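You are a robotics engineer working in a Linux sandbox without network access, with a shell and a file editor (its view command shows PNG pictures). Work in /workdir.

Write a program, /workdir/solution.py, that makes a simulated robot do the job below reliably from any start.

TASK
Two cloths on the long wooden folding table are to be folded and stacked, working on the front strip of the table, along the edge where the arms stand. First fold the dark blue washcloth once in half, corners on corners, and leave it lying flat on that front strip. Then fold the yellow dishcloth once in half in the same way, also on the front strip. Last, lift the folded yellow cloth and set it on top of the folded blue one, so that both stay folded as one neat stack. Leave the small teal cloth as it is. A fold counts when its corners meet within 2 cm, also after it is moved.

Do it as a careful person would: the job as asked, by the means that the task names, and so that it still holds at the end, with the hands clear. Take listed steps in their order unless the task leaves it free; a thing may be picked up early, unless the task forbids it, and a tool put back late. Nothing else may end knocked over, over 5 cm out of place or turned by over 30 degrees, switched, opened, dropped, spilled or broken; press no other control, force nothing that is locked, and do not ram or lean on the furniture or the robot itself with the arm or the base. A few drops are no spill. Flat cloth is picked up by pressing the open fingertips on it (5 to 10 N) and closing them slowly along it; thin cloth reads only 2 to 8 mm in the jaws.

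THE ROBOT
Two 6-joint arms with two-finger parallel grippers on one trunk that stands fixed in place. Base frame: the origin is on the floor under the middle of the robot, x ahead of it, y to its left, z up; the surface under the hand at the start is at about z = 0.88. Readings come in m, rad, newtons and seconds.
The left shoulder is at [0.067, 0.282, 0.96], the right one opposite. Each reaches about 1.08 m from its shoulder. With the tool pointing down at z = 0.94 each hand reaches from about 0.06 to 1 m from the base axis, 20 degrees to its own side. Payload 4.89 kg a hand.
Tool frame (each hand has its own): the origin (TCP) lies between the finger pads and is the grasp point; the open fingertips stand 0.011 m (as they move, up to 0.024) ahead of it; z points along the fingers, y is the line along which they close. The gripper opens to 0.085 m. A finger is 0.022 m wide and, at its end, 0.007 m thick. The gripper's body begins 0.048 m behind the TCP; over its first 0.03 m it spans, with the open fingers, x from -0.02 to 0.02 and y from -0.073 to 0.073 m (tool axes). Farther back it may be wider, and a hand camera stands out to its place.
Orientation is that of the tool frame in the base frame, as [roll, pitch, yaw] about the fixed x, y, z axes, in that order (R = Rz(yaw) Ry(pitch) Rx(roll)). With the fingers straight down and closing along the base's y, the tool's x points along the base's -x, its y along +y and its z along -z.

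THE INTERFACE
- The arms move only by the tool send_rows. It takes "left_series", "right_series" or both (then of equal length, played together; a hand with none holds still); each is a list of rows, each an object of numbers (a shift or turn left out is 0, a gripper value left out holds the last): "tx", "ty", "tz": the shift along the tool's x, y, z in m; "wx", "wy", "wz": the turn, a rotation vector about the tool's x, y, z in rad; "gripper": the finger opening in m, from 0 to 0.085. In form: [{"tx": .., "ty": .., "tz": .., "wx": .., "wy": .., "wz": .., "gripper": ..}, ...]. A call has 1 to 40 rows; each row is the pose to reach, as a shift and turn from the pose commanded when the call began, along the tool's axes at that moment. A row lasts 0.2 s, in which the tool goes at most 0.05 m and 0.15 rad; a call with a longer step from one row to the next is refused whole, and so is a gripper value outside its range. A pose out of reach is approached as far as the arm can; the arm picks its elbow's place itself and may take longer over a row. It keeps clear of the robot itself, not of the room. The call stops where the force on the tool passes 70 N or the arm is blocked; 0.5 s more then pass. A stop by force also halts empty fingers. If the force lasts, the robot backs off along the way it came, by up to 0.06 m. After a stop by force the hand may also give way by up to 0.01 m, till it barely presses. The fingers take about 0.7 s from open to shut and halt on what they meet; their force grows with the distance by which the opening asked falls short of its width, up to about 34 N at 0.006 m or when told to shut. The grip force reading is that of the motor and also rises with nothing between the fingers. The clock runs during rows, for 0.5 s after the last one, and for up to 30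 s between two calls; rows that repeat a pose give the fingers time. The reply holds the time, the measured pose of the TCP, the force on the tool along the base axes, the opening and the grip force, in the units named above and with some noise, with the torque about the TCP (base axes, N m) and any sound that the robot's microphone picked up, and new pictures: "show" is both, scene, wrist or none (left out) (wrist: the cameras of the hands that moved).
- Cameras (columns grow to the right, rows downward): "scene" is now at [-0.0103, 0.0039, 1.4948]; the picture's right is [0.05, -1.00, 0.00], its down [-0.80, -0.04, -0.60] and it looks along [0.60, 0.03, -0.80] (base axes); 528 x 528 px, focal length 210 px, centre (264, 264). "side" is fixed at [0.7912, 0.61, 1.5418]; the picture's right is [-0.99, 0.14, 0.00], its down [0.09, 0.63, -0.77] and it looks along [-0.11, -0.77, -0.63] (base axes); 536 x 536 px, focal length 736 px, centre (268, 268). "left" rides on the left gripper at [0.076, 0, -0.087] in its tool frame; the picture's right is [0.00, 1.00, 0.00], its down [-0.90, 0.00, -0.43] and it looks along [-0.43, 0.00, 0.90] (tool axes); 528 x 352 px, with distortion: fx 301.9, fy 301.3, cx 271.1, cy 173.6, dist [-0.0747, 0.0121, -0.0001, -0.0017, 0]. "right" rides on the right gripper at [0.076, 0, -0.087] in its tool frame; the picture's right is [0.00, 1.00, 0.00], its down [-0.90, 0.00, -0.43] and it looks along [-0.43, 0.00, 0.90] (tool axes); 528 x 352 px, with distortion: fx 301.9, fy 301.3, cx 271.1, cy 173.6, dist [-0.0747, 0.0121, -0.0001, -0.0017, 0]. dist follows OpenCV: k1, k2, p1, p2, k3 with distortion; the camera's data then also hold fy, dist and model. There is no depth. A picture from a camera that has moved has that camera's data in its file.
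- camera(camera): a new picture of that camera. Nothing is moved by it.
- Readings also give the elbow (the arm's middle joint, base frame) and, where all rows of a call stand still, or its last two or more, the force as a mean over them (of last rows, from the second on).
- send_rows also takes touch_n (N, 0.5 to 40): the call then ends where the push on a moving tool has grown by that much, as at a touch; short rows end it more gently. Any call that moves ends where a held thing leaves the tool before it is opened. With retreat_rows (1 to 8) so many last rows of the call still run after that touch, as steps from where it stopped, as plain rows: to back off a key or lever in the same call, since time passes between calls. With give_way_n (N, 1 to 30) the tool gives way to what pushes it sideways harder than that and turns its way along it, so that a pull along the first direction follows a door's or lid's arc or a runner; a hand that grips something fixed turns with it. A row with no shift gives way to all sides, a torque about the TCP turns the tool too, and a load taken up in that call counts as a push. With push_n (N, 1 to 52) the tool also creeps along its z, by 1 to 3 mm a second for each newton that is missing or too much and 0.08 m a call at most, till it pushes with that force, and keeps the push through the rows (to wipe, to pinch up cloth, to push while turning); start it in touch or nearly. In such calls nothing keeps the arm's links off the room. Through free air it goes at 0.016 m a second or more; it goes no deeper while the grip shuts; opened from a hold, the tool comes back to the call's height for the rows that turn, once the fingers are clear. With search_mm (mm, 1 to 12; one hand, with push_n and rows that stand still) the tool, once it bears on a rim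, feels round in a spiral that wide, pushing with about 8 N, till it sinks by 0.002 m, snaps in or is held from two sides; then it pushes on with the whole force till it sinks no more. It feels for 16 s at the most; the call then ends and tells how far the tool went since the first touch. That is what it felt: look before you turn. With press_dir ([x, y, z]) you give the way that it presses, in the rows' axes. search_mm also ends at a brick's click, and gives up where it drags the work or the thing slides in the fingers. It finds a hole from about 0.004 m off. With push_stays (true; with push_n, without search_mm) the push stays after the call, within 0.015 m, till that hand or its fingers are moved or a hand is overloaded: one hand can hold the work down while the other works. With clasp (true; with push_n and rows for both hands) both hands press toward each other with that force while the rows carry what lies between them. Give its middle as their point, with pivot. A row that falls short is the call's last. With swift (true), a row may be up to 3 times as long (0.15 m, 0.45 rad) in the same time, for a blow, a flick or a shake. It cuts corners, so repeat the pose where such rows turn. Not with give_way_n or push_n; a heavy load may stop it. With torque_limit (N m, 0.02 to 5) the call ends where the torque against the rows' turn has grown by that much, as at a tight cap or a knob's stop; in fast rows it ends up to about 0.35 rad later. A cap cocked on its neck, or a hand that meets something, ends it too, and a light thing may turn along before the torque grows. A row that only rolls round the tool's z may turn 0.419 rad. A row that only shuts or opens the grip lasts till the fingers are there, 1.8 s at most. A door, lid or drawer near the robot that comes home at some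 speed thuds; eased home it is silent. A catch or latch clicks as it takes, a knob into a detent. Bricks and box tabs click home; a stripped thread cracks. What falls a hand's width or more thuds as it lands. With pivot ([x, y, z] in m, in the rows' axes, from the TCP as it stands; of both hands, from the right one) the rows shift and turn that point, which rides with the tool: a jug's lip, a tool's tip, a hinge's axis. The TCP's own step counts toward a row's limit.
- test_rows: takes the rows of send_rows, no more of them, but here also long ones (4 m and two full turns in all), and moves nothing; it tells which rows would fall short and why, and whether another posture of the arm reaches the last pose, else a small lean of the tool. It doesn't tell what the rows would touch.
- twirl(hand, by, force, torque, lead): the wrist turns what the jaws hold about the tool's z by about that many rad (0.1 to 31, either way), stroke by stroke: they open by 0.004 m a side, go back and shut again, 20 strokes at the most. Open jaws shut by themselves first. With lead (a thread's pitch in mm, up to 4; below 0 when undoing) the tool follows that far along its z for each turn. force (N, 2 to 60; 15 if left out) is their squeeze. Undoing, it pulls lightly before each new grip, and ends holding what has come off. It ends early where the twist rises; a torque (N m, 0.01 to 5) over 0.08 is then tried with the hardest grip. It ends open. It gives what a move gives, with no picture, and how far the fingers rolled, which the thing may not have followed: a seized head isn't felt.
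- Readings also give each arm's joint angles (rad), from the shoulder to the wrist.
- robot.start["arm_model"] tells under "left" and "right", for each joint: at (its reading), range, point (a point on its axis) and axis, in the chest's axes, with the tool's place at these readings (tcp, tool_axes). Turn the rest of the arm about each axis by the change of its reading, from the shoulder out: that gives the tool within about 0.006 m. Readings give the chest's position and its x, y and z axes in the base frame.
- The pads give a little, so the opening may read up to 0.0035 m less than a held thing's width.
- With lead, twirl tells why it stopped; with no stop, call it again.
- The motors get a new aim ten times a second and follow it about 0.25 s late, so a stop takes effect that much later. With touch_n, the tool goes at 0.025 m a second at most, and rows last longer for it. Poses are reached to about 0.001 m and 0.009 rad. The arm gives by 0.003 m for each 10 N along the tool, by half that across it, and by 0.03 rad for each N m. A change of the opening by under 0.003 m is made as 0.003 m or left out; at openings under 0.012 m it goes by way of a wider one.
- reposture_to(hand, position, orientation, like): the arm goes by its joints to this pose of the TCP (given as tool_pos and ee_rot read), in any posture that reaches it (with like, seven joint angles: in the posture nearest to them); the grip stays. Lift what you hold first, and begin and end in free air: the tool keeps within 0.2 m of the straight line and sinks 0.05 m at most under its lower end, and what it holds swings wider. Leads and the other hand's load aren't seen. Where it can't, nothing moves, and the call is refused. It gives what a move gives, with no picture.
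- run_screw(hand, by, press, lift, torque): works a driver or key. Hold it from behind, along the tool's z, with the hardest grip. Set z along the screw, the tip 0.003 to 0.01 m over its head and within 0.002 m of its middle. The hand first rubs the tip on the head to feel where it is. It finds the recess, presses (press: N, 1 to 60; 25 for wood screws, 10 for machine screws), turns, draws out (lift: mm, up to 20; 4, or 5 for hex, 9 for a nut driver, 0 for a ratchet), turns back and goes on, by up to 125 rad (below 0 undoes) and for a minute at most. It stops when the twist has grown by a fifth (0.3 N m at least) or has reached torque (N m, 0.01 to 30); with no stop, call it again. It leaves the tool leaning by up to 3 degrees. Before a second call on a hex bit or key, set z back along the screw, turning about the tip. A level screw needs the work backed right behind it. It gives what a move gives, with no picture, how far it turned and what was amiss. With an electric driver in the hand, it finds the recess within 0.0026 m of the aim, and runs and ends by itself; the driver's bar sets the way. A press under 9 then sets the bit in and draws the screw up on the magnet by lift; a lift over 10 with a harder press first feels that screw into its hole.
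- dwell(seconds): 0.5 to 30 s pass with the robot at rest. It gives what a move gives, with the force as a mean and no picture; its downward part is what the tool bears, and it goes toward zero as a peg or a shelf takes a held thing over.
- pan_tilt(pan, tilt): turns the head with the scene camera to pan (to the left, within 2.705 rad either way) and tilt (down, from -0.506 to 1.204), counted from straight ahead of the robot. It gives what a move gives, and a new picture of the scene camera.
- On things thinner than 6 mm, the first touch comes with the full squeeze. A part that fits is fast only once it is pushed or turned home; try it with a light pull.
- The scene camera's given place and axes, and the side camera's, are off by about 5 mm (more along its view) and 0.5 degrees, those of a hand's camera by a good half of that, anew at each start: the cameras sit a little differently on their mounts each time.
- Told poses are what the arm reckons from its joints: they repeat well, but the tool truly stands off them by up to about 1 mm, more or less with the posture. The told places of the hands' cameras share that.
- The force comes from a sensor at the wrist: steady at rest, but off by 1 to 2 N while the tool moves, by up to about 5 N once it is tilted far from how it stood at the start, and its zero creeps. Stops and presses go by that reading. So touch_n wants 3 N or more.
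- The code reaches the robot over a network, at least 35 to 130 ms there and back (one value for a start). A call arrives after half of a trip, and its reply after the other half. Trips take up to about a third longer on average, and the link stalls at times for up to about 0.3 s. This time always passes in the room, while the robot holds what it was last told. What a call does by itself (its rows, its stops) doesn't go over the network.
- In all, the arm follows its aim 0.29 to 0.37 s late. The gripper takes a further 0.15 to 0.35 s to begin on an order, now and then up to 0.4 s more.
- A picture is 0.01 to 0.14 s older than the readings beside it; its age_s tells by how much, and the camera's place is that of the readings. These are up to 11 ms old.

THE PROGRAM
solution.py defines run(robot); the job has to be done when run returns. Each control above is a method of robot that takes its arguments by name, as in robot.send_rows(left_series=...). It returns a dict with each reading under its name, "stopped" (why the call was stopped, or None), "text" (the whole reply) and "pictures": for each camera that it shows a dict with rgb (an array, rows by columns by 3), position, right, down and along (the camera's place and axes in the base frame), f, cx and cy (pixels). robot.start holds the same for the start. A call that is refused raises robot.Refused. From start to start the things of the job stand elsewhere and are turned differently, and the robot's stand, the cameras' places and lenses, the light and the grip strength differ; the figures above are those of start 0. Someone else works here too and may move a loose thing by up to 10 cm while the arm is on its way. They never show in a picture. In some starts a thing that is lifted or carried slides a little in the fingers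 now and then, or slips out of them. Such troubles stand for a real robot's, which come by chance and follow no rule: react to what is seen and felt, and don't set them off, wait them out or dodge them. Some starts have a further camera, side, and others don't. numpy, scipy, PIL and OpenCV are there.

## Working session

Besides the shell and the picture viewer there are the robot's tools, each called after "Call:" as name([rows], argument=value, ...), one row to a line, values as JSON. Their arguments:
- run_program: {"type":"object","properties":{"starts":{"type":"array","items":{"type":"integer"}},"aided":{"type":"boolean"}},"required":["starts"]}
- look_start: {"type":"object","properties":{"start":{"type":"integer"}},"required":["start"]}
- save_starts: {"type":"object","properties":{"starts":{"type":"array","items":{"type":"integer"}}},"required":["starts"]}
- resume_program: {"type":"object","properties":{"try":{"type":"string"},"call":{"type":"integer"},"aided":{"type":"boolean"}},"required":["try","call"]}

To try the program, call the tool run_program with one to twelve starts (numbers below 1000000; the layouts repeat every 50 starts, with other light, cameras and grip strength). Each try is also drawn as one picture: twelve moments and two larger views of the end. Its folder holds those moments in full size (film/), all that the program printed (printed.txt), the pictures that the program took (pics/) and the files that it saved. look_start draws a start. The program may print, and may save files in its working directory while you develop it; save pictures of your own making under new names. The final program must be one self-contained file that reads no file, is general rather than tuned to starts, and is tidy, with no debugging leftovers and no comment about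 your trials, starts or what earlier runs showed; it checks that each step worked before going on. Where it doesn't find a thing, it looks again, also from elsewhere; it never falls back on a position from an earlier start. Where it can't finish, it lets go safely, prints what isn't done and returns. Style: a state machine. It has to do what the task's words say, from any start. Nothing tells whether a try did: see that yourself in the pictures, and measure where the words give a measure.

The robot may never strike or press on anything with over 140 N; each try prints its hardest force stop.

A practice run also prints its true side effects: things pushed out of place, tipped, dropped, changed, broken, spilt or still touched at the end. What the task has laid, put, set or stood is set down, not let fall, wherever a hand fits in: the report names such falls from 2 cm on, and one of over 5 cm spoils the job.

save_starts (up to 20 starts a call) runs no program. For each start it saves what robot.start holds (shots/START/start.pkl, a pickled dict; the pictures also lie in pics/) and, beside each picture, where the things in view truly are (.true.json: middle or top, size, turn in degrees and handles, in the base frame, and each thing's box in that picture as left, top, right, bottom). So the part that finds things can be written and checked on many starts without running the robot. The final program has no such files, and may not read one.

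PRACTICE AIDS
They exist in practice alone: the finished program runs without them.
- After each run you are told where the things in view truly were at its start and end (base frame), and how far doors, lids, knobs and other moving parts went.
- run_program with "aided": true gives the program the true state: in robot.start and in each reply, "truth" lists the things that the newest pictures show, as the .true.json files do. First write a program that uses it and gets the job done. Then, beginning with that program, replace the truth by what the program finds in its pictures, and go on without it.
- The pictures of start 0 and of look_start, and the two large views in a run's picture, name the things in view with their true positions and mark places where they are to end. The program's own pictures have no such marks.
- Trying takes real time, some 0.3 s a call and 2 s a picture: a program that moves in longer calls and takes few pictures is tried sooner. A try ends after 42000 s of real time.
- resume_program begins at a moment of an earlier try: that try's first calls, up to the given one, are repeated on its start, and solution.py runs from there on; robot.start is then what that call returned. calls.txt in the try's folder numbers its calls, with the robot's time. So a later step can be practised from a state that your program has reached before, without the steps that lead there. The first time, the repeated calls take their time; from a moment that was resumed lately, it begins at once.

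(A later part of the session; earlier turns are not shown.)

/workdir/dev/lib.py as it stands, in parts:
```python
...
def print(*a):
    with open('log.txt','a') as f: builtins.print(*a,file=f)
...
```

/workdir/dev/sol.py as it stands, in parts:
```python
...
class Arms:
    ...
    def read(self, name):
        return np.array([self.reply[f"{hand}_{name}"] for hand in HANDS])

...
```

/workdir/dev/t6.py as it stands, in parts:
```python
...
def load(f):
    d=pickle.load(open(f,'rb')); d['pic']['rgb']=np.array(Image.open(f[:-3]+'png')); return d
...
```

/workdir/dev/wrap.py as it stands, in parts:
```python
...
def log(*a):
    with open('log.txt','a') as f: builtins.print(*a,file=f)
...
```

Call:
run_program(starts=[0,1,2,3,4,5,6,7,8], aided=true)

```text
start 0: the program ran to its end; ended at 171 s after 111 calls; force stops 0; side effects: none; picture: runs/016_start0/film.png
truly, at the start (base frame, m): blue washcloth middle [0.528, 0.038, 0.883], its own corners [[0.421, 0.135, 0.883], [0.429, -0.063, 0.883], [0.628, -0.055, 0.884], [0.62, 0.142, 0.884]], 100% lying open; folding table front top [0.495, 0.04, 0.88], turned -90.0 degrees; yellow dishcloth middle [0.528, -0.262, 0.881], its own corners [[0.434, -0.168, 0.881], [0.421, -0.336, 0.881], [0.617, -0.352, 0.883], [0.631, -0.185, 0.881]], 100% lying open; sponge middle [0.625, 0.37, 0.896]; stain brush middle [0.625, 0.24, 0.897], turned -80.0 degrees; kitchen scale tare button middle [0.664, -0.385, 0.899], slid to -0.0 (shut 0.0, open 0.002); dosing cup middle [0.735, 0.41, 0.91], turned -90.0 degrees; kitchen scale middle [0.75, -0.33, 0.889], turned -90.0 degrees; brass door key middle [0.785, 0.245, 0.881], turned -70.0 degrees; sock drawer middle [0.597, -0.18, 0.75], slid to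 -0.0 (shut 0.0, open 0.336); teal baby washcloth middle [0.699, 0.577, 0.883], its own corners [[0.627, 0.649, 0.884], [0.629, 0.511, 0.883], [0.766, 0.508, 0.885], [0.765, 0.646, 0.883]], 100% lying open; stain kit drawer middle [0.597, 0.26, 0.75], slid to 0.0 (shut 0.0, open 0.336); detergent pump middle [1.017, 0.34, 1.046], slid to -0.0 (shut 0.0, open 0.018); clothes peg leg middle [0.933, -0.233, 0.889], turned to -0.0 degrees (shut 0.0, open 22.0); clothes peg middle [0.935, -0.222, 0.889], turned 0.0 degrees; clothes peg middle [0.935, -0.256, 0.889], turned 0.0 degrees
truly, at the end (base frame, m): blue washcloth middle [0.477, 0.04, 0.886], its own corners [[0.43, 0.137, 0.883], [0.437, -0.058, 0.883], [0.432, -0.057, 0.898], [0.429, 0.139, 0.896]], 54% lying open; folding table front top [0.495, 0.04, 0.88], turned -90.0 degrees; yellow dishcloth middle [0.482, 0.04, 0.896], its own corners [[0.438, 0.123, 0.894], [0.45, -0.044, 0.894], [0.448, -0.042, 0.903], [0.441, 0.122, 0.903]], 45% lying open; stain brush middle [0.625, 0.24, 0.897], turned -80.0 degrees; sponge middle [0.625, 0.37, 0.896]; kitchen scale tare button middle [0.664, -0.385, 0.899], slid to -0.0 (shut 0.0, open 0.002); kitchen scale middle [0.75, -0.33, 0.889], turned -90.0 degrees; dosing cup middle [0.735, 0.41, 0.91], turned -90.0 degrees; stain kit drawer middle [0.597, 0.26, 0.75], slid to 0.0 (shut 0.0, open 0.336); sock drawer middle [0.597, -0.18, 0.75], slid to -0.0 (shut 0.0, open 0.336)
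truly, parts that move: kitchen scale tare button slides from 0 (shut) to 2 (open) mm: -0 at the start, -0 to -0 on the way, -0 at the end; sock drawer slides from 0 (shut) to 336 (open) mm: -0 at the start, -0 to -0 on the way, -0 at the end; stain kit drawer slides from 0 (shut) to 336 (open) mm: 0 at the start, 0 to 0 on the way, 0 at the end; detergent pump slides from 0 (shut) to 18 (open) mm: -0 at the start, -0 to -0 on the way, -0 at the end; clothes peg leg turns from 0 (shut) to 22 (open) degrees: -0 at the start, -0 to -0 on the way, -0 at the end; softener pump slides from 0 (shut) to 18 (open) mm: -0 at the start, -0 to -0 on the way, -0 at the end; clothes peg leg turns from 0 (shut) to 22 (open) degrees: -0 at the start, -0 to -0 on the way, -0 at the end; clothes peg leg turns from 0 (shut) to 22 (open) degrees: -0 at the start, -0 to -0 on the way, -0 at the end

start 1: the program ran to its end; ended at 173 s after 110 calls; force stops 0; side effects: none; picture: runs/016_start1/film.png
truly, at the start (base frame, m): blue washcloth middle [0.578, 0.088, 0.883], its own corners [[0.471, 0.185, 0.883], [0.479, -0.013, 0.883], [0.678, -0.005, 0.884], [0.67, 0.192, 0.884]], 100% lying open; folding table front top [0.545, 0.09, 0.88], turned -90.0 degrees; yellow dishcloth middle [0.578, -0.212, 0.881], its own corners [[0.484, -0.118, 0.881], [0.471, -0.286, 0.881], [0.667, -0.302, 0.883], [0.681, -0.135, 0.881]], 100% lying open; sponge middle [0.586, 0.42, 0.896]; dosing cup middle [0.696, 0.46, 0.91], turned -90.0 degrees; stain brush middle [0.586, 0.29, 0.897], turned -80.0 degrees; kitchen scale tare button middle [0.714, -0.335, 0.899], slid to -0.0 (shut 0.0, open 0.002); brass door key middle [0.835, 0.295, 0.881], turned -70.0 degrees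; kitchen scale middle [0.8, -0.28, 0.889], turned -90.0 degrees; teal baby washcloth middle [0.749, 0.627, 0.883], its own corners [[0.677, 0.699, 0.884], [0.679, 0.561, 0.883], [0.816, 0.558, 0.885], [0.815, 0.696, 0.883]], 100% lying open; sock drawer middle [0.647, -0.13, 0.75], slid to -0.0 (shut 0.0, open 0.336); stain kit drawer middle [0.647, 0.31, 0.75], slid to 0.0 (shut 0.0, open 0.336)
truly, at the end (base frame, m): blue washcloth middle [0.524, 0.087, 0.886], its own corners [[0.474, 0.186, 0.883], [0.482, -0.012, 0.883], [0.48, -0.011, 0.893], [0.475, 0.184, 0.89]], 53% lying open; folding table front top [0.545, 0.09, 0.88], turned -90.0 degrees; yellow dishcloth middle [0.525, 0.087, 0.897], its own corners [[0.484, 0.17, 0.894], [0.488, 0.004, 0.893], [0.492, 0.009, 0.907], [0.499, 0.171, 0.908]], 44% lying open; stain brush middle [0.586, 0.29, 0.897], turned -80.0 degrees; kitchen scale tare button middle [0.714, -0.335, 0.899], slid to -0.0 (shut 0.0, open 0.002); sponge middle [0.586, 0.42, 0.896]; kitchen scale middle [0.8, -0.28, 0.889], turned -90.0 degrees; dosing cup middle [0.696, 0.46, 0.91], turned -90.0 degrees; brass door key middle [0.835, 0.295, 0.881], turned -70.0 degrees; sock drawer middle [0.647, -0.13, 0.75], slid to -0.0 (shut 0.0, open 0.336); stain kit drawer middle [0.647, 0.31, 0.75], slid to 0.0 (shut 0.0, open 0.336)
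truly, parts that move: kitchen scale tare button slides from 0 (shut) to 2 (open) mm: -0 at the start, -0 to -0 on the way, -0 at the end; sock drawer slides from 0 (shut) to 336 (open) mm: -0 at the start, -0 to -0 on the way, -0 at the end; stain kit drawer slides from 0 (shut) to 336 (open) mm: 0 at the start, 0 to 0 on the way, 0 at the end; clothes peg leg turns from 0 (shut) to 22 (open) degrees: -0 at the start, -0 to -0 on the way, -0 at the end; clothes peg leg turns from 0 (shut) to 22 (open) degrees: -0 at the start, -0 to -0 on the way, -0 at the end; spare pacs drawer slides from 0 (shut) to 336 (open) mm: 0 at the start, 0 to 0 on the way, 0 at the end; clothes peg leg turns from 0 (shut) to 22 (open) degrees: -0 at the start, -0 to -0 on the way, -0 at the end; clothes peg leg turns from 0 (shut) to 22 (open) degrees: -0 at the start, -0 to -0 on the way, -0 at the end

start 2: the program ran to its end; ended at 162 s after 108 calls; force stops 0; side effects: none; picture: runs/016_start2/film.png
truly, at the start (base frame, m): blue washcloth middle [0.628, 0.088, 0.883], its own corners [[0.521, 0.185, 0.883], [0.529, -0.013, 0.883], [0.728, -0.005, 0.884], [0.72, 0.192, 0.884]], 100% lying open; folding table front top [0.595, 0.09, 0.88], turned -90.0 degrees; yellow dishcloth middle [0.628, -0.212, 0.881], its own corners [[0.534, -0.118, 0.881], [0.521, -0.286, 0.881], [0.717, -0.302, 0.883], [0.731, -0.135, 0.881]], 100% lying open; kitchen scale tare button middle [0.764, -0.335, 0.899], slid to -0.0 (shut 0.0, open 0.002); kitchen scale middle [0.85, -0.28, 0.889], turned -90.0 degrees; stain brush middle [0.625, 0.29, 0.897], turned -80.0 degrees; sponge middle [0.625, 0.42, 0.896]; dosing cup middle [0.735, 0.46, 0.91], turned -90.0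 degrees; sock drawer middle [0.697, -0.13, 0.75], slid to -0.0 (shut 0.0, open 0.336); hand crank washer lid middle [0.941, -0.57, 1.056], turned to -0.0 degrees (shut 0.0, open 105.0); hand washer crank middle [0.95, -0.585, 1.001], turned to -0.0 degrees (shut 0.0, open 360.0); clothes peg leg middle [1.033, -0.251, 0.889], turned to -0.0 degrees (shut 0.0, open 22.0); clothes peg middle [1.035, -0.24, 0.889], turned 0.0 degrees; hand crank washer middle [0.961, -0.57, 0.967], turned -90.0 degrees; clothes peg leg middle [1.033, -0.217, 0.889], turned to -0.0 degrees (shut 0.0, open 22.0); clothes peg middle [1.035, -0.206, 0.889], turned 0.0 degrees
truly, at the end (base frame, m): blue washcloth middle [0.574, 0.085, 0.886], its own corners [[0.52, 0.181, 0.883], [0.535, -0.014, 0.883], [0.534, -0.012, 0.894], [0.521, 0.183, 0.891]], 54% lying open; folding table front top [0.595, 0.09, 0.88], turned -90.0 degrees; yellow dishcloth middle [0.567, 0.074, 0.894], its own corners [[0.503, 0.144, 0.883], [0.549, -0.017, 0.893], [0.54, -0.012, 0.898], [0.504, 0.147, 0.897]], 50% lying open; stain brush middle [0.625, 0.29, 0.897], turned -80.0 degrees; sponge middle [0.625, 0.42, 0.896]; kitchen scale tare button middle [0.764, -0.335, 0.899], slid to -0.0 (shut 0.0, open 0.002); dosing cup middle [0.735, 0.46, 0.91], turned -90.0 degrees; kitchen scale middle [0.85, -0.28, 0.889], turned -90.0 degrees; stain kit drawer middle [0.697, 0.31, 0.75], slid to 0.0 (shut 0.0, open 0.336); sock drawer middle [0.697, -0.13, 0.75], slid to -0.0 (shut 0.0, open 0.336); brass door key middle [0.885, 0.295, 0.881], turned -70.0 degrees
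truly, parts that move: kitchen scale tare button slides from 0 (shut) to 2 (open) mm: -0 at the start, -0 to -0 on the way, -0 at the end; sock drawer slides from 0 (shut) to 336 (open) mm: -0 at the start, -0 to -0 on the way, -0 at the end; hand crank washer lid turns from 0 (shut) to 105 (open) degrees: -0 at the start, -0 to -0 on the way, -0 at the end; hand washer crank turns from 0 (shut) to 360 (open) degrees: -0 at the start, -0 to -0 on the way, -0 at the end; clothes peg leg turns from 0 (shut) to 22 (open) degrees: -0 at the start, -0 to -0 on the way, -0 at the end; clothes peg leg turns from 0 (shut) to 22 (open) degrees: -0 at the start, -0 to -0 on the way, -0 at the end; stain kit drawer slides from 0 (shut) to 336 (open) mm: 0 at the start, 0 to 0 on the way, 0 at the end; clothes peg leg turns from 0 (shut) to 22 (open) degrees: -0 at the start, -0 to -0 on the way, -0 at the end

start 3: the program ran to its end; ended at 118 s after 87 calls; force stops 0; side effects: none; picture: runs/016_start3/film.png
truly, at the start (base frame, m): blue washcloth middle [0.578, 0.038, 0.883], its own corners [[0.471, 0.135, 0.883], [0.479, -0.063, 0.883], [0.678, -0.055, 0.884], [0.67, 0.142, 0.884]], 100% lying open; folding table front top [0.545, 0.04, 0.88], turned -90.0 degrees; yellow dishcloth middle [0.578, -0.262, 0.881], its own corners [[0.484, -0.168, 0.881], [0.471, -0.336, 0.881], [0.667, -0.352, 0.883], [0.681, -0.185, 0.881]], 100% lying open; kitchen scale tare button middle [0.714, -0.385, 0.899], slid to -0.0 (shut 0.0, open 0.002); stain brush middle [0.577, 0.24, 0.897], turned -80.0 degrees; kitchen scale middle [0.8, -0.33, 0.889], turned -90.0 degrees; sponge middle [0.577, 0.37, 0.896]; dosing cup middle [0.687, 0.41, 0.91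], turned -90.0 degrees; sock drawer middle [0.647, -0.18, 0.75], slid to -0.0 (shut 0.0, open 0.336); hand crank washer lid middle [0.891, -0.62, 1.056], turned to -0.0 degrees (shut 0.0, open 105.0); clothes peg leg middle [0.983, -0.301, 0.889], turned to -0.0 degrees (shut 0.0, open 22.0); clothes peg middle [0.985, -0.29, 0.889], turned 0.0 degrees; clothes peg leg middle [0.983, -0.267, 0.889], turned to -0.0 degrees (shut 0.0, open 22.0); clothes peg middle [0.985, -0.256, 0.889], turned 0.0 degrees; clothes peg leg middle [0.983, -0.233, 0.889], turned to -0.0 degrees (shut 0.0, open 22.0); peg tray middle [0.985, -0.245, 0.892], turned -90.0 degrees
truly, at the end (base frame, m): blue washcloth middle [0.522, 0.037, 0.886], its own corners [[0.474, 0.135, 0.883], [0.482, -0.062, 0.883], [0.476, -0.06, 0.894], [0.473, 0.136, 0.895]], 55% lying open; folding table front top [0.545, 0.04, 0.88], turned -90.0 degrees; yellow dishcloth middle [0.525, 0.036, 0.897], its own corners [[0.477, 0.117, 0.895], [0.491, -0.051, 0.893], [0.493, -0.044, 0.903], [0.488, 0.121, 0.903]], 43% lying open; stain brush middle [0.577, 0.24, 0.897], turned -80.0 degrees; sponge middle [0.577, 0.37, 0.896]; dosing cup middle [0.687, 0.41, 0.91], turned -90.0 degrees; kitchen scale tare button middle [0.714, -0.385, 0.899], slid to -0.0 (shut 0.0, open 0.002); kitchen scale middle [0.8, -0.33, 0.889], turned -90.0 degrees; brass door key middle [0.835, 0.245, 0.881], turned -70.0 degrees; stain kit drawer middle [0.647, 0.26, 0.75], slid to 0.0 (shut 0.0, open 0.336); sock drawer middle [0.647, -0.18, 0.75], slid to -0.0 (shut 0.0, open 0.336)
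truly, parts that move: kitchen scale tare button slides from 0 (shut) to 2 (open) mm: -0 at the start, -0 to -0 on the way, -0 at the end; sock drawer slides from 0 (shut) to 336 (open) mm: -0 at the start, -0 to -0 on the way, -0 at the end; hand crank washer lid turns from 0 (shut) to 105 (open) degrees: -0 at the start, -0 to -0 on the way, -0 at the end; clothes peg leg turns from 0 (shut) to 22 (open) degrees: -0 at the start, -0 to -0 on the way, -0 at the end; clothes peg leg turns from 0 (shut) to 22 (open) degrees: -0 at the start, -0 to -0 on the way, -0 at the end; clothes peg leg turns from 0 (shut) to 22 (open) degrees: -0 at the start, -0 to -0 on the way, -0 at the end; stain kit drawer slides from 0 (shut) to 336 (open) mm: 0 at the start, 0 to 0 on the way, 0 at the end; softener pump slides from 0 (shut) to 18 (open) mm: -0 at the start, -0 to -0 on the way, -0 at the end

start 4: the program ran to its end; ended at 169 s after 112 calls; force stops 0; side effects: none; picture: runs/016_start4/film.png
truly, at the start (base frame, m): blue washcloth middle [0.628, 0.088, 0.883], its own corners [[0.521, 0.185, 0.883], [0.529, -0.013, 0.883], [0.728, -0.005, 0.884], [0.72, 0.192, 0.884]], 100% lying open; folding table front top [0.595, 0.09, 0.88], turned -90.0 degrees; yellow dishcloth middle [0.628, -0.212, 0.881], its own corners [[0.534, -0.118, 0.881], [0.521, -0.286, 0.881], [0.717, -0.302, 0.883], [0.731, -0.135, 0.881]], 100% lying open; stain brush middle [0.659, 0.29, 0.897], turned -80.0 degrees; kitchen scale tare button middle [0.764, -0.335, 0.899], slid to -0.0 (shut 0.0, open 0.002); sponge middle [0.659, 0.42, 0.896]; kitchen scale middle [0.85, -0.28, 0.889], turned -90.0 degrees; sock drawer middle [0.697, -0.13, 0.75], slid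 to -0.0 (shut 0.0, open 0.336); dosing cup middle [0.769, 0.46, 0.91], turned -90.0 degrees
truly, at the end (base frame, m): blue washcloth middle [0.574, 0.087, 0.886], its own corners [[0.524, 0.186, 0.883], [0.53, -0.012, 0.883], [0.529, -0.008, 0.894], [0.528, 0.187, 0.891]], 54% lying open; folding table front top [0.595, 0.09, 0.88], turned -90.0 degrees; yellow dishcloth middle [0.549, -0.14, 0.891], its own corners [[0.518, -0.104, 0.89], [0.529, -0.077, 0.893], [0.51, -0.089, 0.887], [0.524, -0.101, 0.9]], 24% lying open; stain brush middle [0.659, 0.29, 0.897], turned -80.0 degrees; sponge middle [0.659, 0.42, 0.896]; kitchen scale tare button middle [0.764, -0.335, 0.899], slid to -0.0 (shut 0.0, open 0.002); kitchen scale middle [0.85, -0.28, 0.889], turned -90.0 degrees; dosing cup middle [0.769, 0.46, 0.91], turned -90.0 degrees; sock drawer middle [0.697, -0.13, 0.75], slid to -0.0 (shut 0.0, open 0.336); stain kit drawer middle [0.697, 0.31, 0.75], slid to 0.0 (shut 0.0, open 0.336); brass door key middle [0.885, 0.295, 0.881], turned -70.0 degrees
truly, parts that move: kitchen scale tare button slides from 0 (shut) to 2 (open) mm: -0 at the start, -0 to -0 on the way, -0 at the end; sock drawer slides from 0 (shut) to 336 (open) mm: -0 at the start, -0 to -0 on the way, -0 at the end; stain kit drawer slides from 0 (shut) to 336 (open) mm: 0 at the start, 0 to 0 on the way, 0 at the end; clothes peg leg turns from 0 (shut) to 22 (open) degrees: -0 at the start, -0 to -0 on the way, -0 at the end; clothes peg leg turns from 0 (shut) to 22 (open) degrees: -0 at the start, -0 to -0 on the way, -0 at the end; clothes peg leg turns from 0 (shut) to 22 (open) degrees: -0 at the start, -0 to -0 on the way, -0 at the end; spare pacs drawer slides from 0 (shut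) to 336 (open) mm: 0 at the start, 0 to 0 on the way, 0 at the end; clothes peg leg turns from 0 (shut) to 22 (open) degrees: -0 at the start, -0 to -0 on the way, -0 at the end
Not done: fold yellow, stack (too many tries at 'spread').

start 5: the program ran to its end; ended at 222 s after 126 calls; force stops 0; side effects: none; picture: runs/016_start5/film.png
truly, at the start (base frame, m): blue washcloth middle [0.578, 0.038, 0.883], its own corners [[0.471, 0.135, 0.883], [0.479, -0.063, 0.883], [0.678, -0.055, 0.884], [0.67, 0.142, 0.884]], 100% lying open; folding table front top [0.545, 0.04, 0.88], turned -90.0 degrees; yellow dishcloth middle [0.578, -0.262, 0.881], its own corners [[0.484, -0.168, 0.881], [0.471, -0.336, 0.881], [0.667, -0.352, 0.883], [0.681, -0.185, 0.881]], 100% lying open; stain brush middle [0.672, 0.24, 0.897], turned -80.0 degrees; sponge middle [0.672, 0.37, 0.896]; brass door key middle [0.835, 0.245, 0.881], turned -70.0 degrees; dosing cup middle [0.782, 0.41, 0.91], turned -90.0 degrees; stain kit drawer middle [0.647, 0.26, 0.75], slid to 0.0 (shut 0.0, open 0.336); kitchen scale tare button middle [0.714, -0.385, 0.899], slid to -0.0 (shut 0.0, open 0.002); sock drawer middle [0.647, -0.18, 0.75], slid to -0.0 (shut 0.0, open 0.336); kitchen scale middle [0.8, -0.33, 0.889], turned -90.0 degrees; laundry soap bar middle [1.0, 0.07, 0.898], turned -90.0 degrees; softener pump middle [1.067, 0.19, 1.046], slid to -0.0 (shut 0.0, open 0.018); soap dish middle [1.0, 0.07, 0.886], turned -90.0 degrees; teal baby washcloth middle [0.749, 0.577, 0.883], its own corners [[0.677, 0.649, 0.884], [0.679, 0.511, 0.883], [0.816, 0.508, 0.885], [0.815, 0.646, 0.883]], 100% lying open; detergent pump middle [1.067, 0.34, 1.046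], slid to -0.0 (shut 0.0, open 0.018)
truly, at the end (base frame, m): blue washcloth middle [0.567, 0.319, 0.891], its own corners [[0.576, 0.42, 0.885], [0.498, 0.244, 0.883], [0.518, 0.226, 0.885], [0.549, 0.416, 0.884]], 43% lying open; folding table front top [0.545, 0.04, 0.88], turned -90.0 degrees; yellow dishcloth middle [0.596, 0.304, 0.898], its own corners [[0.588, 0.393, 0.903], [0.538, 0.236, 0.895], [0.54, 0.24, 0.911], [0.599, 0.389, 0.914]], 39% lying open; stain brush middle [0.672, 0.24, 0.897], turned -80.0 degrees; sponge middle [0.672, 0.37, 0.896]; kitchen scale tare button middle [0.714, -0.385, 0.899], slid to -0.0 (shut 0.0, open 0.002); kitchen scale middle [0.8, -0.33, 0.889], turned -90.0 degrees; dosing cup middle [0.782, 0.41, 0.91], turned -90.0 degrees; brass door key middle [0.835, 0.245, 0.881], turned -70.0 degrees; stain kit drawer middle [0.647, 0.26, 0.75], slid to 0.0 (shut 0.0, open 0.336); sock drawer middle [0.647, -0.18, 0.75], slid to -0.0 (shut 0.0, open 0.336)
truly, parts that move: stain kit drawer slides from 0 (shut) to 336 (open) mm: 0 at the start, 0 to 0 on the way, 0 at the end; kitchen scale tare button slides from 0 (shut) to 2 (open) mm: -0 at the start, -0 to -0 on the way, -0 at the end; sock drawer slides from 0 (shut) to 336 (open) mm: -0 at the start, -0 to -0 on the way, -0 at the end; softener pump slides from 0 (shut) to 18 (open) mm: -0 at the start, -0 to -0 on the way, -0 at the end; detergent pump slides from 0 (shut) to 18 (open) mm: -0 at the start, -0 to -0 on the way, -0 at the end; clothes peg leg turns from 0 (shut) to 22 (open) degrees: -0 at the start, -0 to -0 on the way, -0 at the end; clothes peg leg turns from 0 (shut) to 22 (open) degrees: -0 at the start, -0 to -0 on the way, -0 at the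 end; clothes peg leg turns from 0 (shut) to 22 (open) degrees: -0 at the start, -0 to -0 on the way, -0 at the end
Not done: fold yellow, stack (row 1 steps farther than a row can; nothing moved).

start 6: the program ran to its end; ended at 152 s after 86 calls; force stops 0; side effects: none; picture: runs/016_start6/film.png
truly, at the start (base frame, m): blue washcloth middle [0.578, 0.038, 0.883], its own corners [[0.471, 0.135, 0.883], [0.479, -0.063, 0.883], [0.678, -0.055, 0.884], [0.67, 0.142, 0.884]], 100% lying open; folding table front top [0.545, 0.04, 0.88], turned -90.0 degrees; yellow dishcloth middle [0.578, -0.262, 0.881], its own corners [[0.484, -0.168, 0.881], [0.471, -0.336, 0.881], [0.667, -0.352, 0.883], [0.681, -0.185, 0.881]], 100% lying open; stain brush middle [0.609, 0.24, 0.897], turned -80.0 degrees; sponge middle [0.609, 0.37, 0.896]; kitchen scale tare button middle [0.714, -0.385, 0.899], slid to -0.0 (shut 0.0, open 0.002); dosing cup middle [0.719, 0.41, 0.91], turned -90.0 degrees; kitchen scale middle [0.8, -0.33, 0.889], turned -90.0 degrees; sock drawer middle [0.647, -0.18, 0.75], slid to -0.0 (shut 0.0, open 0.336); brass door key middle [0.835, 0.245, 0.881], turned -70.0 degrees; stain kit drawer middle [0.647, 0.26, 0.75], slid to 0.0 (shut 0.0, open 0.336)
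truly, at the end (base frame, m): blue washcloth middle [0.558, 0.024, 0.889], its own corners [[0.487, 0.129, 0.889], [0.5, -0.067, 0.884], [0.508, -0.063, 0.898], [0.656, 0.045, 0.9]], 60% lying open; folding table front top [0.545, 0.04, 0.88], turned -90.0 degrees; yellow dishcloth middle [0.578, -0.262, 0.881], its own corners [[0.484, -0.168, 0.881], [0.471, -0.336, 0.881], [0.667, -0.352, 0.883], [0.681, -0.185, 0.881]], 100% lying open; stain brush middle [0.609, 0.24, 0.897], turned -80.0 degrees; sponge middle [0.609, 0.37, 0.896]; kitchen scale tare button middle [0.714, -0.385, 0.899], slid to -0.0 (shut 0.0, open 0.002); dosing cup middle [0.719, 0.41, 0.91], turned -90.0 degrees; kitchen scale middle [0.8, -0.33, 0.889], turned -90.0 degrees; brass door key middle [0.835, 0.245, 0.881], turned -70.0 degrees; sock drawer middle [0.647, -0.18, 0.75], slid to -0.0 (shut 0.0, open 0.336); stain kit drawer middle [0.647, 0.26, 0.75], slid to 0.0 (shut 0.0, open 0.336)
truly, parts that move: kitchen scale tare button slides from 0 (shut) to 2 (open) mm: -0 at the start, -0 to -0 on the way, -0 at the end; sock drawer slides from 0 (shut) to 336 (open) mm: -0 at the start, -0 to -0 on the way, -0 at the end; stain kit drawer slides from 0 (shut) to 336 (open) mm: 0 at the start, 0 to 0 on the way, 0 at the end; softener pump slides from 0 (shut) to 18 (open) mm: -0 at the start, -0 to -0 on the way, -0 at the end; clothes peg leg turns from 0 (shut) to 22 (open) degrees: -0 at the start, -0 to -0 on the way, -0 at the end
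Not done: fold blue, fold yellow, stack (too many tries at 'spread').

start 7: the program ran to its end; ended at 147 s after 93 calls; force stops 0; side effects: none; picture: runs/016_start7/film.png
truly, at the start (base frame, m): blue washcloth middle [0.628, -0.012, 0.883], its own corners [[0.521, 0.085, 0.883], [0.529, -0.113, 0.883], [0.728, -0.105, 0.884], [0.72, 0.092, 0.884]], 100% lying open; folding table front top [0.595, -0.01, 0.88], turned -90.0 degrees; yellow dishcloth middle [0.628, -0.312, 0.881], its own corners [[0.534, -0.218, 0.881], [0.521, -0.386, 0.881], [0.717, -0.402, 0.883], [0.731, -0.235, 0.881]], 100% lying open; kitchen scale tare button middle [0.764, -0.435, 0.899], slid to -0.0 (shut 0.0, open 0.002); kitchen scale middle [0.85, -0.38, 0.889], turned -90.0 degrees; sock drawer middle [0.697, -0.23, 0.75], slid to -0.0 (shut 0.0, open 0.336); stain brush middle [0.812, 0.19, 0.897], turned -80.0 degrees; sponge middle [0.812, 0.32, 0.896]; stain kit drawer middle [0.697, 0.21, 0.75], slid to 0.0 (shut 0.0, open 0.336); brass door key middle [0.885, 0.195, 0.881], turned -70.0 degrees
truly, at the end (base frame, m): blue washcloth middle [0.575, -0.015, 0.886], its own corners [[0.527, 0.084, 0.883], [0.53, -0.113, 0.883], [0.529, -0.11, 0.894], [0.532, 0.086, 0.892]], 54% lying open; folding table front top [0.595, -0.01, 0.88], turned -90.0 degrees; yellow dishcloth middle [0.575, -0.016, 0.897], its own corners [[0.528, 0.068, 0.892], [0.528, -0.098, 0.898], [0.54, -0.096, 0.898], [0.546, 0.07, 0.901]], 45% lying open; stain brush middle [0.812, 0.19, 0.897], turned -80.0 degrees; sponge middle [0.812, 0.32, 0.896]; kitchen scale tare button middle [0.764, -0.435, 0.899], slid to -0.0 (shut 0.0, open 0.002); stain kit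 drawer middle [0.697, 0.21, 0.75], slid to 0.0 (shut 0.0, open 0.336); sock drawer middle [0.697, -0.23, 0.75], slid to -0.0 (shut 0.0, open 0.336); brass door key middle [0.885, 0.195, 0.881], turned -70.0 degrees; kitchen scale middle [0.85, -0.38, 0.889], turned -90.0 degrees
truly, parts that move: kitchen scale tare button slides from 0 (shut) to 2 (open) mm: -0 at the start, -0 to -0 on the way, -0 at the end; sock drawer slides from 0 (shut) to 336 (open) mm: -0 at the start, -0 to -0 on the way, -0 at the end; stain kit drawer slides from 0 (shut) to 336 (open) mm: 0 at the start, 0 to 0 on the way, 0 at the end; spare pacs drawer slides from 0 (shut) to 336 (open) mm: 0 at the start, 0 to 0 on the way, 0 at the end; clothes peg leg turns from 0 (shut) to 22 (open) degrees: -0 at the start, -0 to -0 on the way, -0 at the end; clothes peg leg turns from 0 (shut) to 22 (open) degrees: -0 at the start, -0 to -0 on the way, -0 at the end; clothes peg leg turns from 0 (shut) to 22 (open) degrees: -0 at the start, -0 to -0 on the way, -0 at the end; clothes peg leg turns from 0 (shut) to 22 (open) degrees: -0 at the start, -0 to -0 on the way, -0 at the end

start 8: the program ran to its end; ended at 161 s after 108 calls; force stops 0; side effects: none; picture: runs/016_start8/film.png
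truly, at the start (base frame, m): blue washcloth middle [0.578, 0.088, 0.883], its own corners [[0.471, 0.185, 0.883], [0.479, -0.013, 0.883], [0.678, -0.005, 0.884], [0.67, 0.192, 0.884]], 100% lying open; folding table front top [0.545, 0.09, 0.88], turned -90.0 degrees; yellow dishcloth middle [0.578, -0.212, 0.881], its own corners [[0.484, -0.118, 0.881], [0.471, -0.286, 0.881], [0.667, -0.302, 0.883], [0.681, -0.135, 0.881]], 100% lying open; dosing cup middle [0.685, 0.46, 0.91], turned -90.0 degrees; sponge middle [0.575, 0.42, 0.896]; stain brush middle [0.575, 0.29, 0.897], turned -80.0 degrees; brass door key middle [0.835, 0.295, 0.881], turned -70.0 degrees; teal baby washcloth middle [0.749, 0.627, 0.883], its own corners [[0.677, 0.699, 0.884], [0.679, 0.561, 0.883], [0.816, 0.558, 0.885], [0.815, 0.696, 0.883]], 100% lying open; stain kit drawer middle [0.647, 0.31, 0.75], slid to 0.0 (shut 0.0, open 0.336); kitchen scale tare button middle [0.714, -0.335, 0.899], slid to -0.0 (shut 0.0, open 0.002); catch jug middle [0.947, 0.6, 0.928], turned -90.0 degrees; detergent pump middle [1.067, 0.39, 1.046], slid to -0.0 (shut 0.0, open 0.018); kitchen scale middle [0.8, -0.28, 0.889], turned -90.0 degrees; softener pump middle [1.067, 0.24, 1.046], slid to -0.0 (shut 0.0, open 0.018); sock drawer middle [0.647, -0.13, 0.75], slid to -0.0 (shut 0.0, open 0.336); detergent dispenser middle [1.09, 0.39, 0.95], turned -90.0 degrees
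truly, at the end (base frame, m): blue washcloth middle [0.495, 0.088, 0.886], its own corners [[0.445, 0.185, 0.899], [0.447, -0.009, 0.895], [0.455, -0.008, 0.887], [0.454, 0.189, 0.885]], 52% lying open; folding table front top [0.545, 0.09, 0.88], turned -90.0 degrees; yellow dishcloth middle [0.498, 0.091, 0.896], its own corners [[0.458, 0.176, 0.893], [0.46, 0.009, 0.894], [0.462, 0.012, 0.903], [0.462, 0.175, 0.903]], 45% lying open; stain brush middle [0.575, 0.29, 0.897], turned -80.0 degrees; kitchen scale tare button middle [0.714, -0.335, 0.899], slid to -0.0 (shut 0.0, open 0.002); sponge middle [0.575, 0.42, 0.896]; kitchen scale middle [0.8, -0.28, 0.889], turned -90.0 degrees; dosing cup middle [0.685, 0.46, 0.91], turned -90.0 degrees; brass door key middle [0.835, 0.295, 0.881], turned -70.0 degrees; stain kit drawer middle [0.647, 0.31, 0.75], slid to 0.0 (shut 0.0, open 0.336); sock drawer middle [0.647, -0.13, 0.75], slid to -0.0 (shut 0.0, open 0.336)
truly, parts that move: stain kit drawer slides from 0 (shut) to 336 (open) mm: 0 at the start, 0 to 0 on the way, 0 at the end; kitchen scale tare button slides from 0 (shut) to 2 (open) mm: -0 at the start, -0 to -0 on the way, -0 at the end; detergent pump slides from 0 (shut) to 18 (open) mm: -0 at the start, -0 to -0 on the way, -0 at the end; softener pump slides from 0 (shut) to 18 (open) mm: -0 at the start, -0 to -0 on the way, -0 at the end; sock drawer slides from 0 (shut) to 336 (open) mm: -0 at the start, -0 to -0 on the way, -0 at the end; spare pacs drawer slides from 0 (shut) to 336 (open) mm: 0 at the start, 0 to 0 on the way, 0 at the end; clothes peg leg turns from 0 (shut) to 22 (open) degrees: -0 at the start, -0 to -0 on the way, -0 at the end; clothes peg leg turns from 0 (shut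) to 22 (open) degrees: -0 at the start, -0 to -0 on the way, -0 at the end
```

```bash
cd /workdir/dev
python3 - <<'E'
import pickle,re
for s in (2,4,5,6,7):
    d=f'/workdir/runs/016_start{s}'; R=pickle.load(open(d+'/rec.pkl','rb')); print('==',s,R[0]['CASE'])
    L=open(d+'/log.txt').read().split('STATE ')
    print(' '.join(x.split()[0][:5]+('!' if 'INDUCED' in x else '')+(':'+'/'.join(H[0])+'>'+'/'.join(H[-1]) if x.split()[0] in('fold','spread','grasp_crease','unstack') and (H:=[g for g in re.findall(r'g=(-?[\d.]+) gf=\S+ \|.*g=(-?[\d.]+)',x) if max(map(float,g))<10]) else '')+(' STOP' if 'STOP' in x else '') for x in L[1:]).replace('surve inspe ',''))
    for r in R[1:]:
        if r['what']=='look_at' and 'depths' in r and not(r['colour']=='blue' and s in(2,4,7)) and not (s in (2,4,5,7) and min(r['depths'])>170): print('  ',r['state'][:5],r['colour'][0],'D',r['depths'],'W',r['widths'],r['fill'],r['area'],'sb',r['setback'],r['gap'])
E
grep -n "STOP" ../runs/016_start5/log.txt | cut -c1-330 | head -3
```

```text
== 2 miss
fold!:0.0/3.6>0.0/3.6 fold:4.5/4.8>3.9/4.5 inspe surve slide fold!:0.0/2.4>0.0/2.4 fold:7.5/6.9>7.2/6.9 inspe grasp!:1.5/6.3>1.5/2.7 stack check
   inspe y D [94, 95] W [168, 174] 0.907 0.524 sb 0 [[-1, 0, 11], [-7, 6, 5]]
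   inspe y D [94, 95] W [168, 174] 0.914 0.526 sb 0 [[-1, 0, 11], [-7, 6, 5]]
   check y D [91, 86] W [169, 172] 0.905 0.491 sb 0 [[1, 3, 14], [-9, 5, 5]]
== 4 slip_carry
fold:4.0/3.2>2.4/3.2 inspe surve slide fold:2.0/2.0>2.0/2.0 inspe grasp:3.2/6.0>2.7/6.0 stack! sprea STOP sprea STOP sprea STOP sprea STOP surve inspe
   inspe y D [94, 96] W [168, 174] 0.905 0.525 sb 0 [[-1, 0, 8], [-10, 4, 6]]
   inspe y D [95, 95] W [168, 175] 0.915 0.525 sb 0 [[-1, 0, 8], [-10, 4, 6]]
   inspe y D [89, 103] W [90, 56] 0.689 0.211 sb 0 [[6, 3, 10], [-19, -12, -6]]
   inspe y D [88, 101] W [89, 56] 0.686 0.212 sb 0 [[6, 3, 10], [-19, -12, -6]]
   inspe y D [88, 100] W [89, 55] 0.686 0.21 sb 0 [[6, 3, 10], [-19, -12, -6]]
   inspe y D [88, 101] W [88, 56] 0.687 0.21 sb 0 [[6, 3, 10], [-19, -12, -6]]
   inspe y D [89, 101] W [89, 56] 0.693 0.212 sb 0 [[6, 3, 10], [-19, -12, -6]]
== 5 offcentre
fold:3.6/3.6>3.6/3.6 inspe surve slide fold:1.9/2.9>1.9/2.4 inspe grasp:4.3/5.3>3.6/4.8 stack! check unsta:2.4/4.3>2.4/4.3 surve slide surve slide surve slide sprea:7.7/6.7>7.2/6.7
   inspe b D [98, 100] W [187, 192] 0.932 0.532 sb 0 [[-1, 0, 12], [-5, 2, 12]]
   inspe y D [92, 94] W [161, 167] 0.902 0.519 sb 0 [[-2, 1, 9], [-4, 5, 9]]
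   inspe y D [93, 94] W [161, 167] 0.902 0.519 sb 0 [[-2, 1, 9], [-4, 5, 9]]
   stack b D [98, 99] W [187, 194] 0.926 0.532 sb 0 [[-1, 0, 12], [-5, 2, 12]]
   check y D [77, 80] W [162, 162] 0.896 0.437 sb 0 [[6, 2, 10], [-4, 2, 18]]
   inspe y D [90, 90] W [147, 157] 0.854 0.453 sb 12 [[15, 2, 10], [0, 3, 14]]
== 6 short_blue
fold!:4.9/3.6>2.9/3.6 inspe sprea:3.2/6.8>3.2/4.9 sprea:4.3/7.6>4.3/6.8 sprea:4.3/7.2>4.3/6.5 sprea:4.3/7.6>4.3/6.8 surve inspe
   inspe b D [200, 198] W [193, 190] 0.935 0.04 sb 0 [[199, 7, 1], [199, 8, 1]]
   inspe b D [108, 103] W [193, 194] 0.949 0.542 sb 0 [[27, 1, 7], [21, 4, 10]]
   inspe b D [160, 99] W [185, 143] 0.679 0.588 sb 15 [[167, -88, 11], [16, 3, 11]]
   inspe b D [159, 96] W [185, 144] 0.675 0.581 sb 12 [[167, -88, 13], [13, 5, 12]]
   inspe b D [159, 94] W [186, 145] 0.663 0.577 sb 9 [[168, -86, 13], [11, 5, 13]]
   inspe b D [138, 95] W [187, 159] 0.671 0.574 sb 7 [[169, -84, 11], [8, 4, 14]]
== 7 short_yellow
fold:2.7/5.3>2.4/4.8 inspe surve slide fold!:2.0/1.5>2.0/1.5 inspe sprea:5.3/3.6>2.4/3.2 grasp:4.1/3.2>4.1/3.2 stack check
   inspe y D [103, 100] W [171, 176] 0.957 0.536 sb 0 [[28, 3, 10], [18, 4, 8]]
   inspe y D [81, 89] W [169, 176] 0.924 0.454 sb 6 [[6, 1, 23], [7, 2, 7]]
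   inspe y D [80, 89] W [169, 176] 0.928 0.455 sb 0 [[6, 1, 23], [7, 2, 7]]
   check y D [83, 84] W [167, 171] 0.97 0.439 sb 0 [[18, 2, 9], [12, 2, 0]]
```

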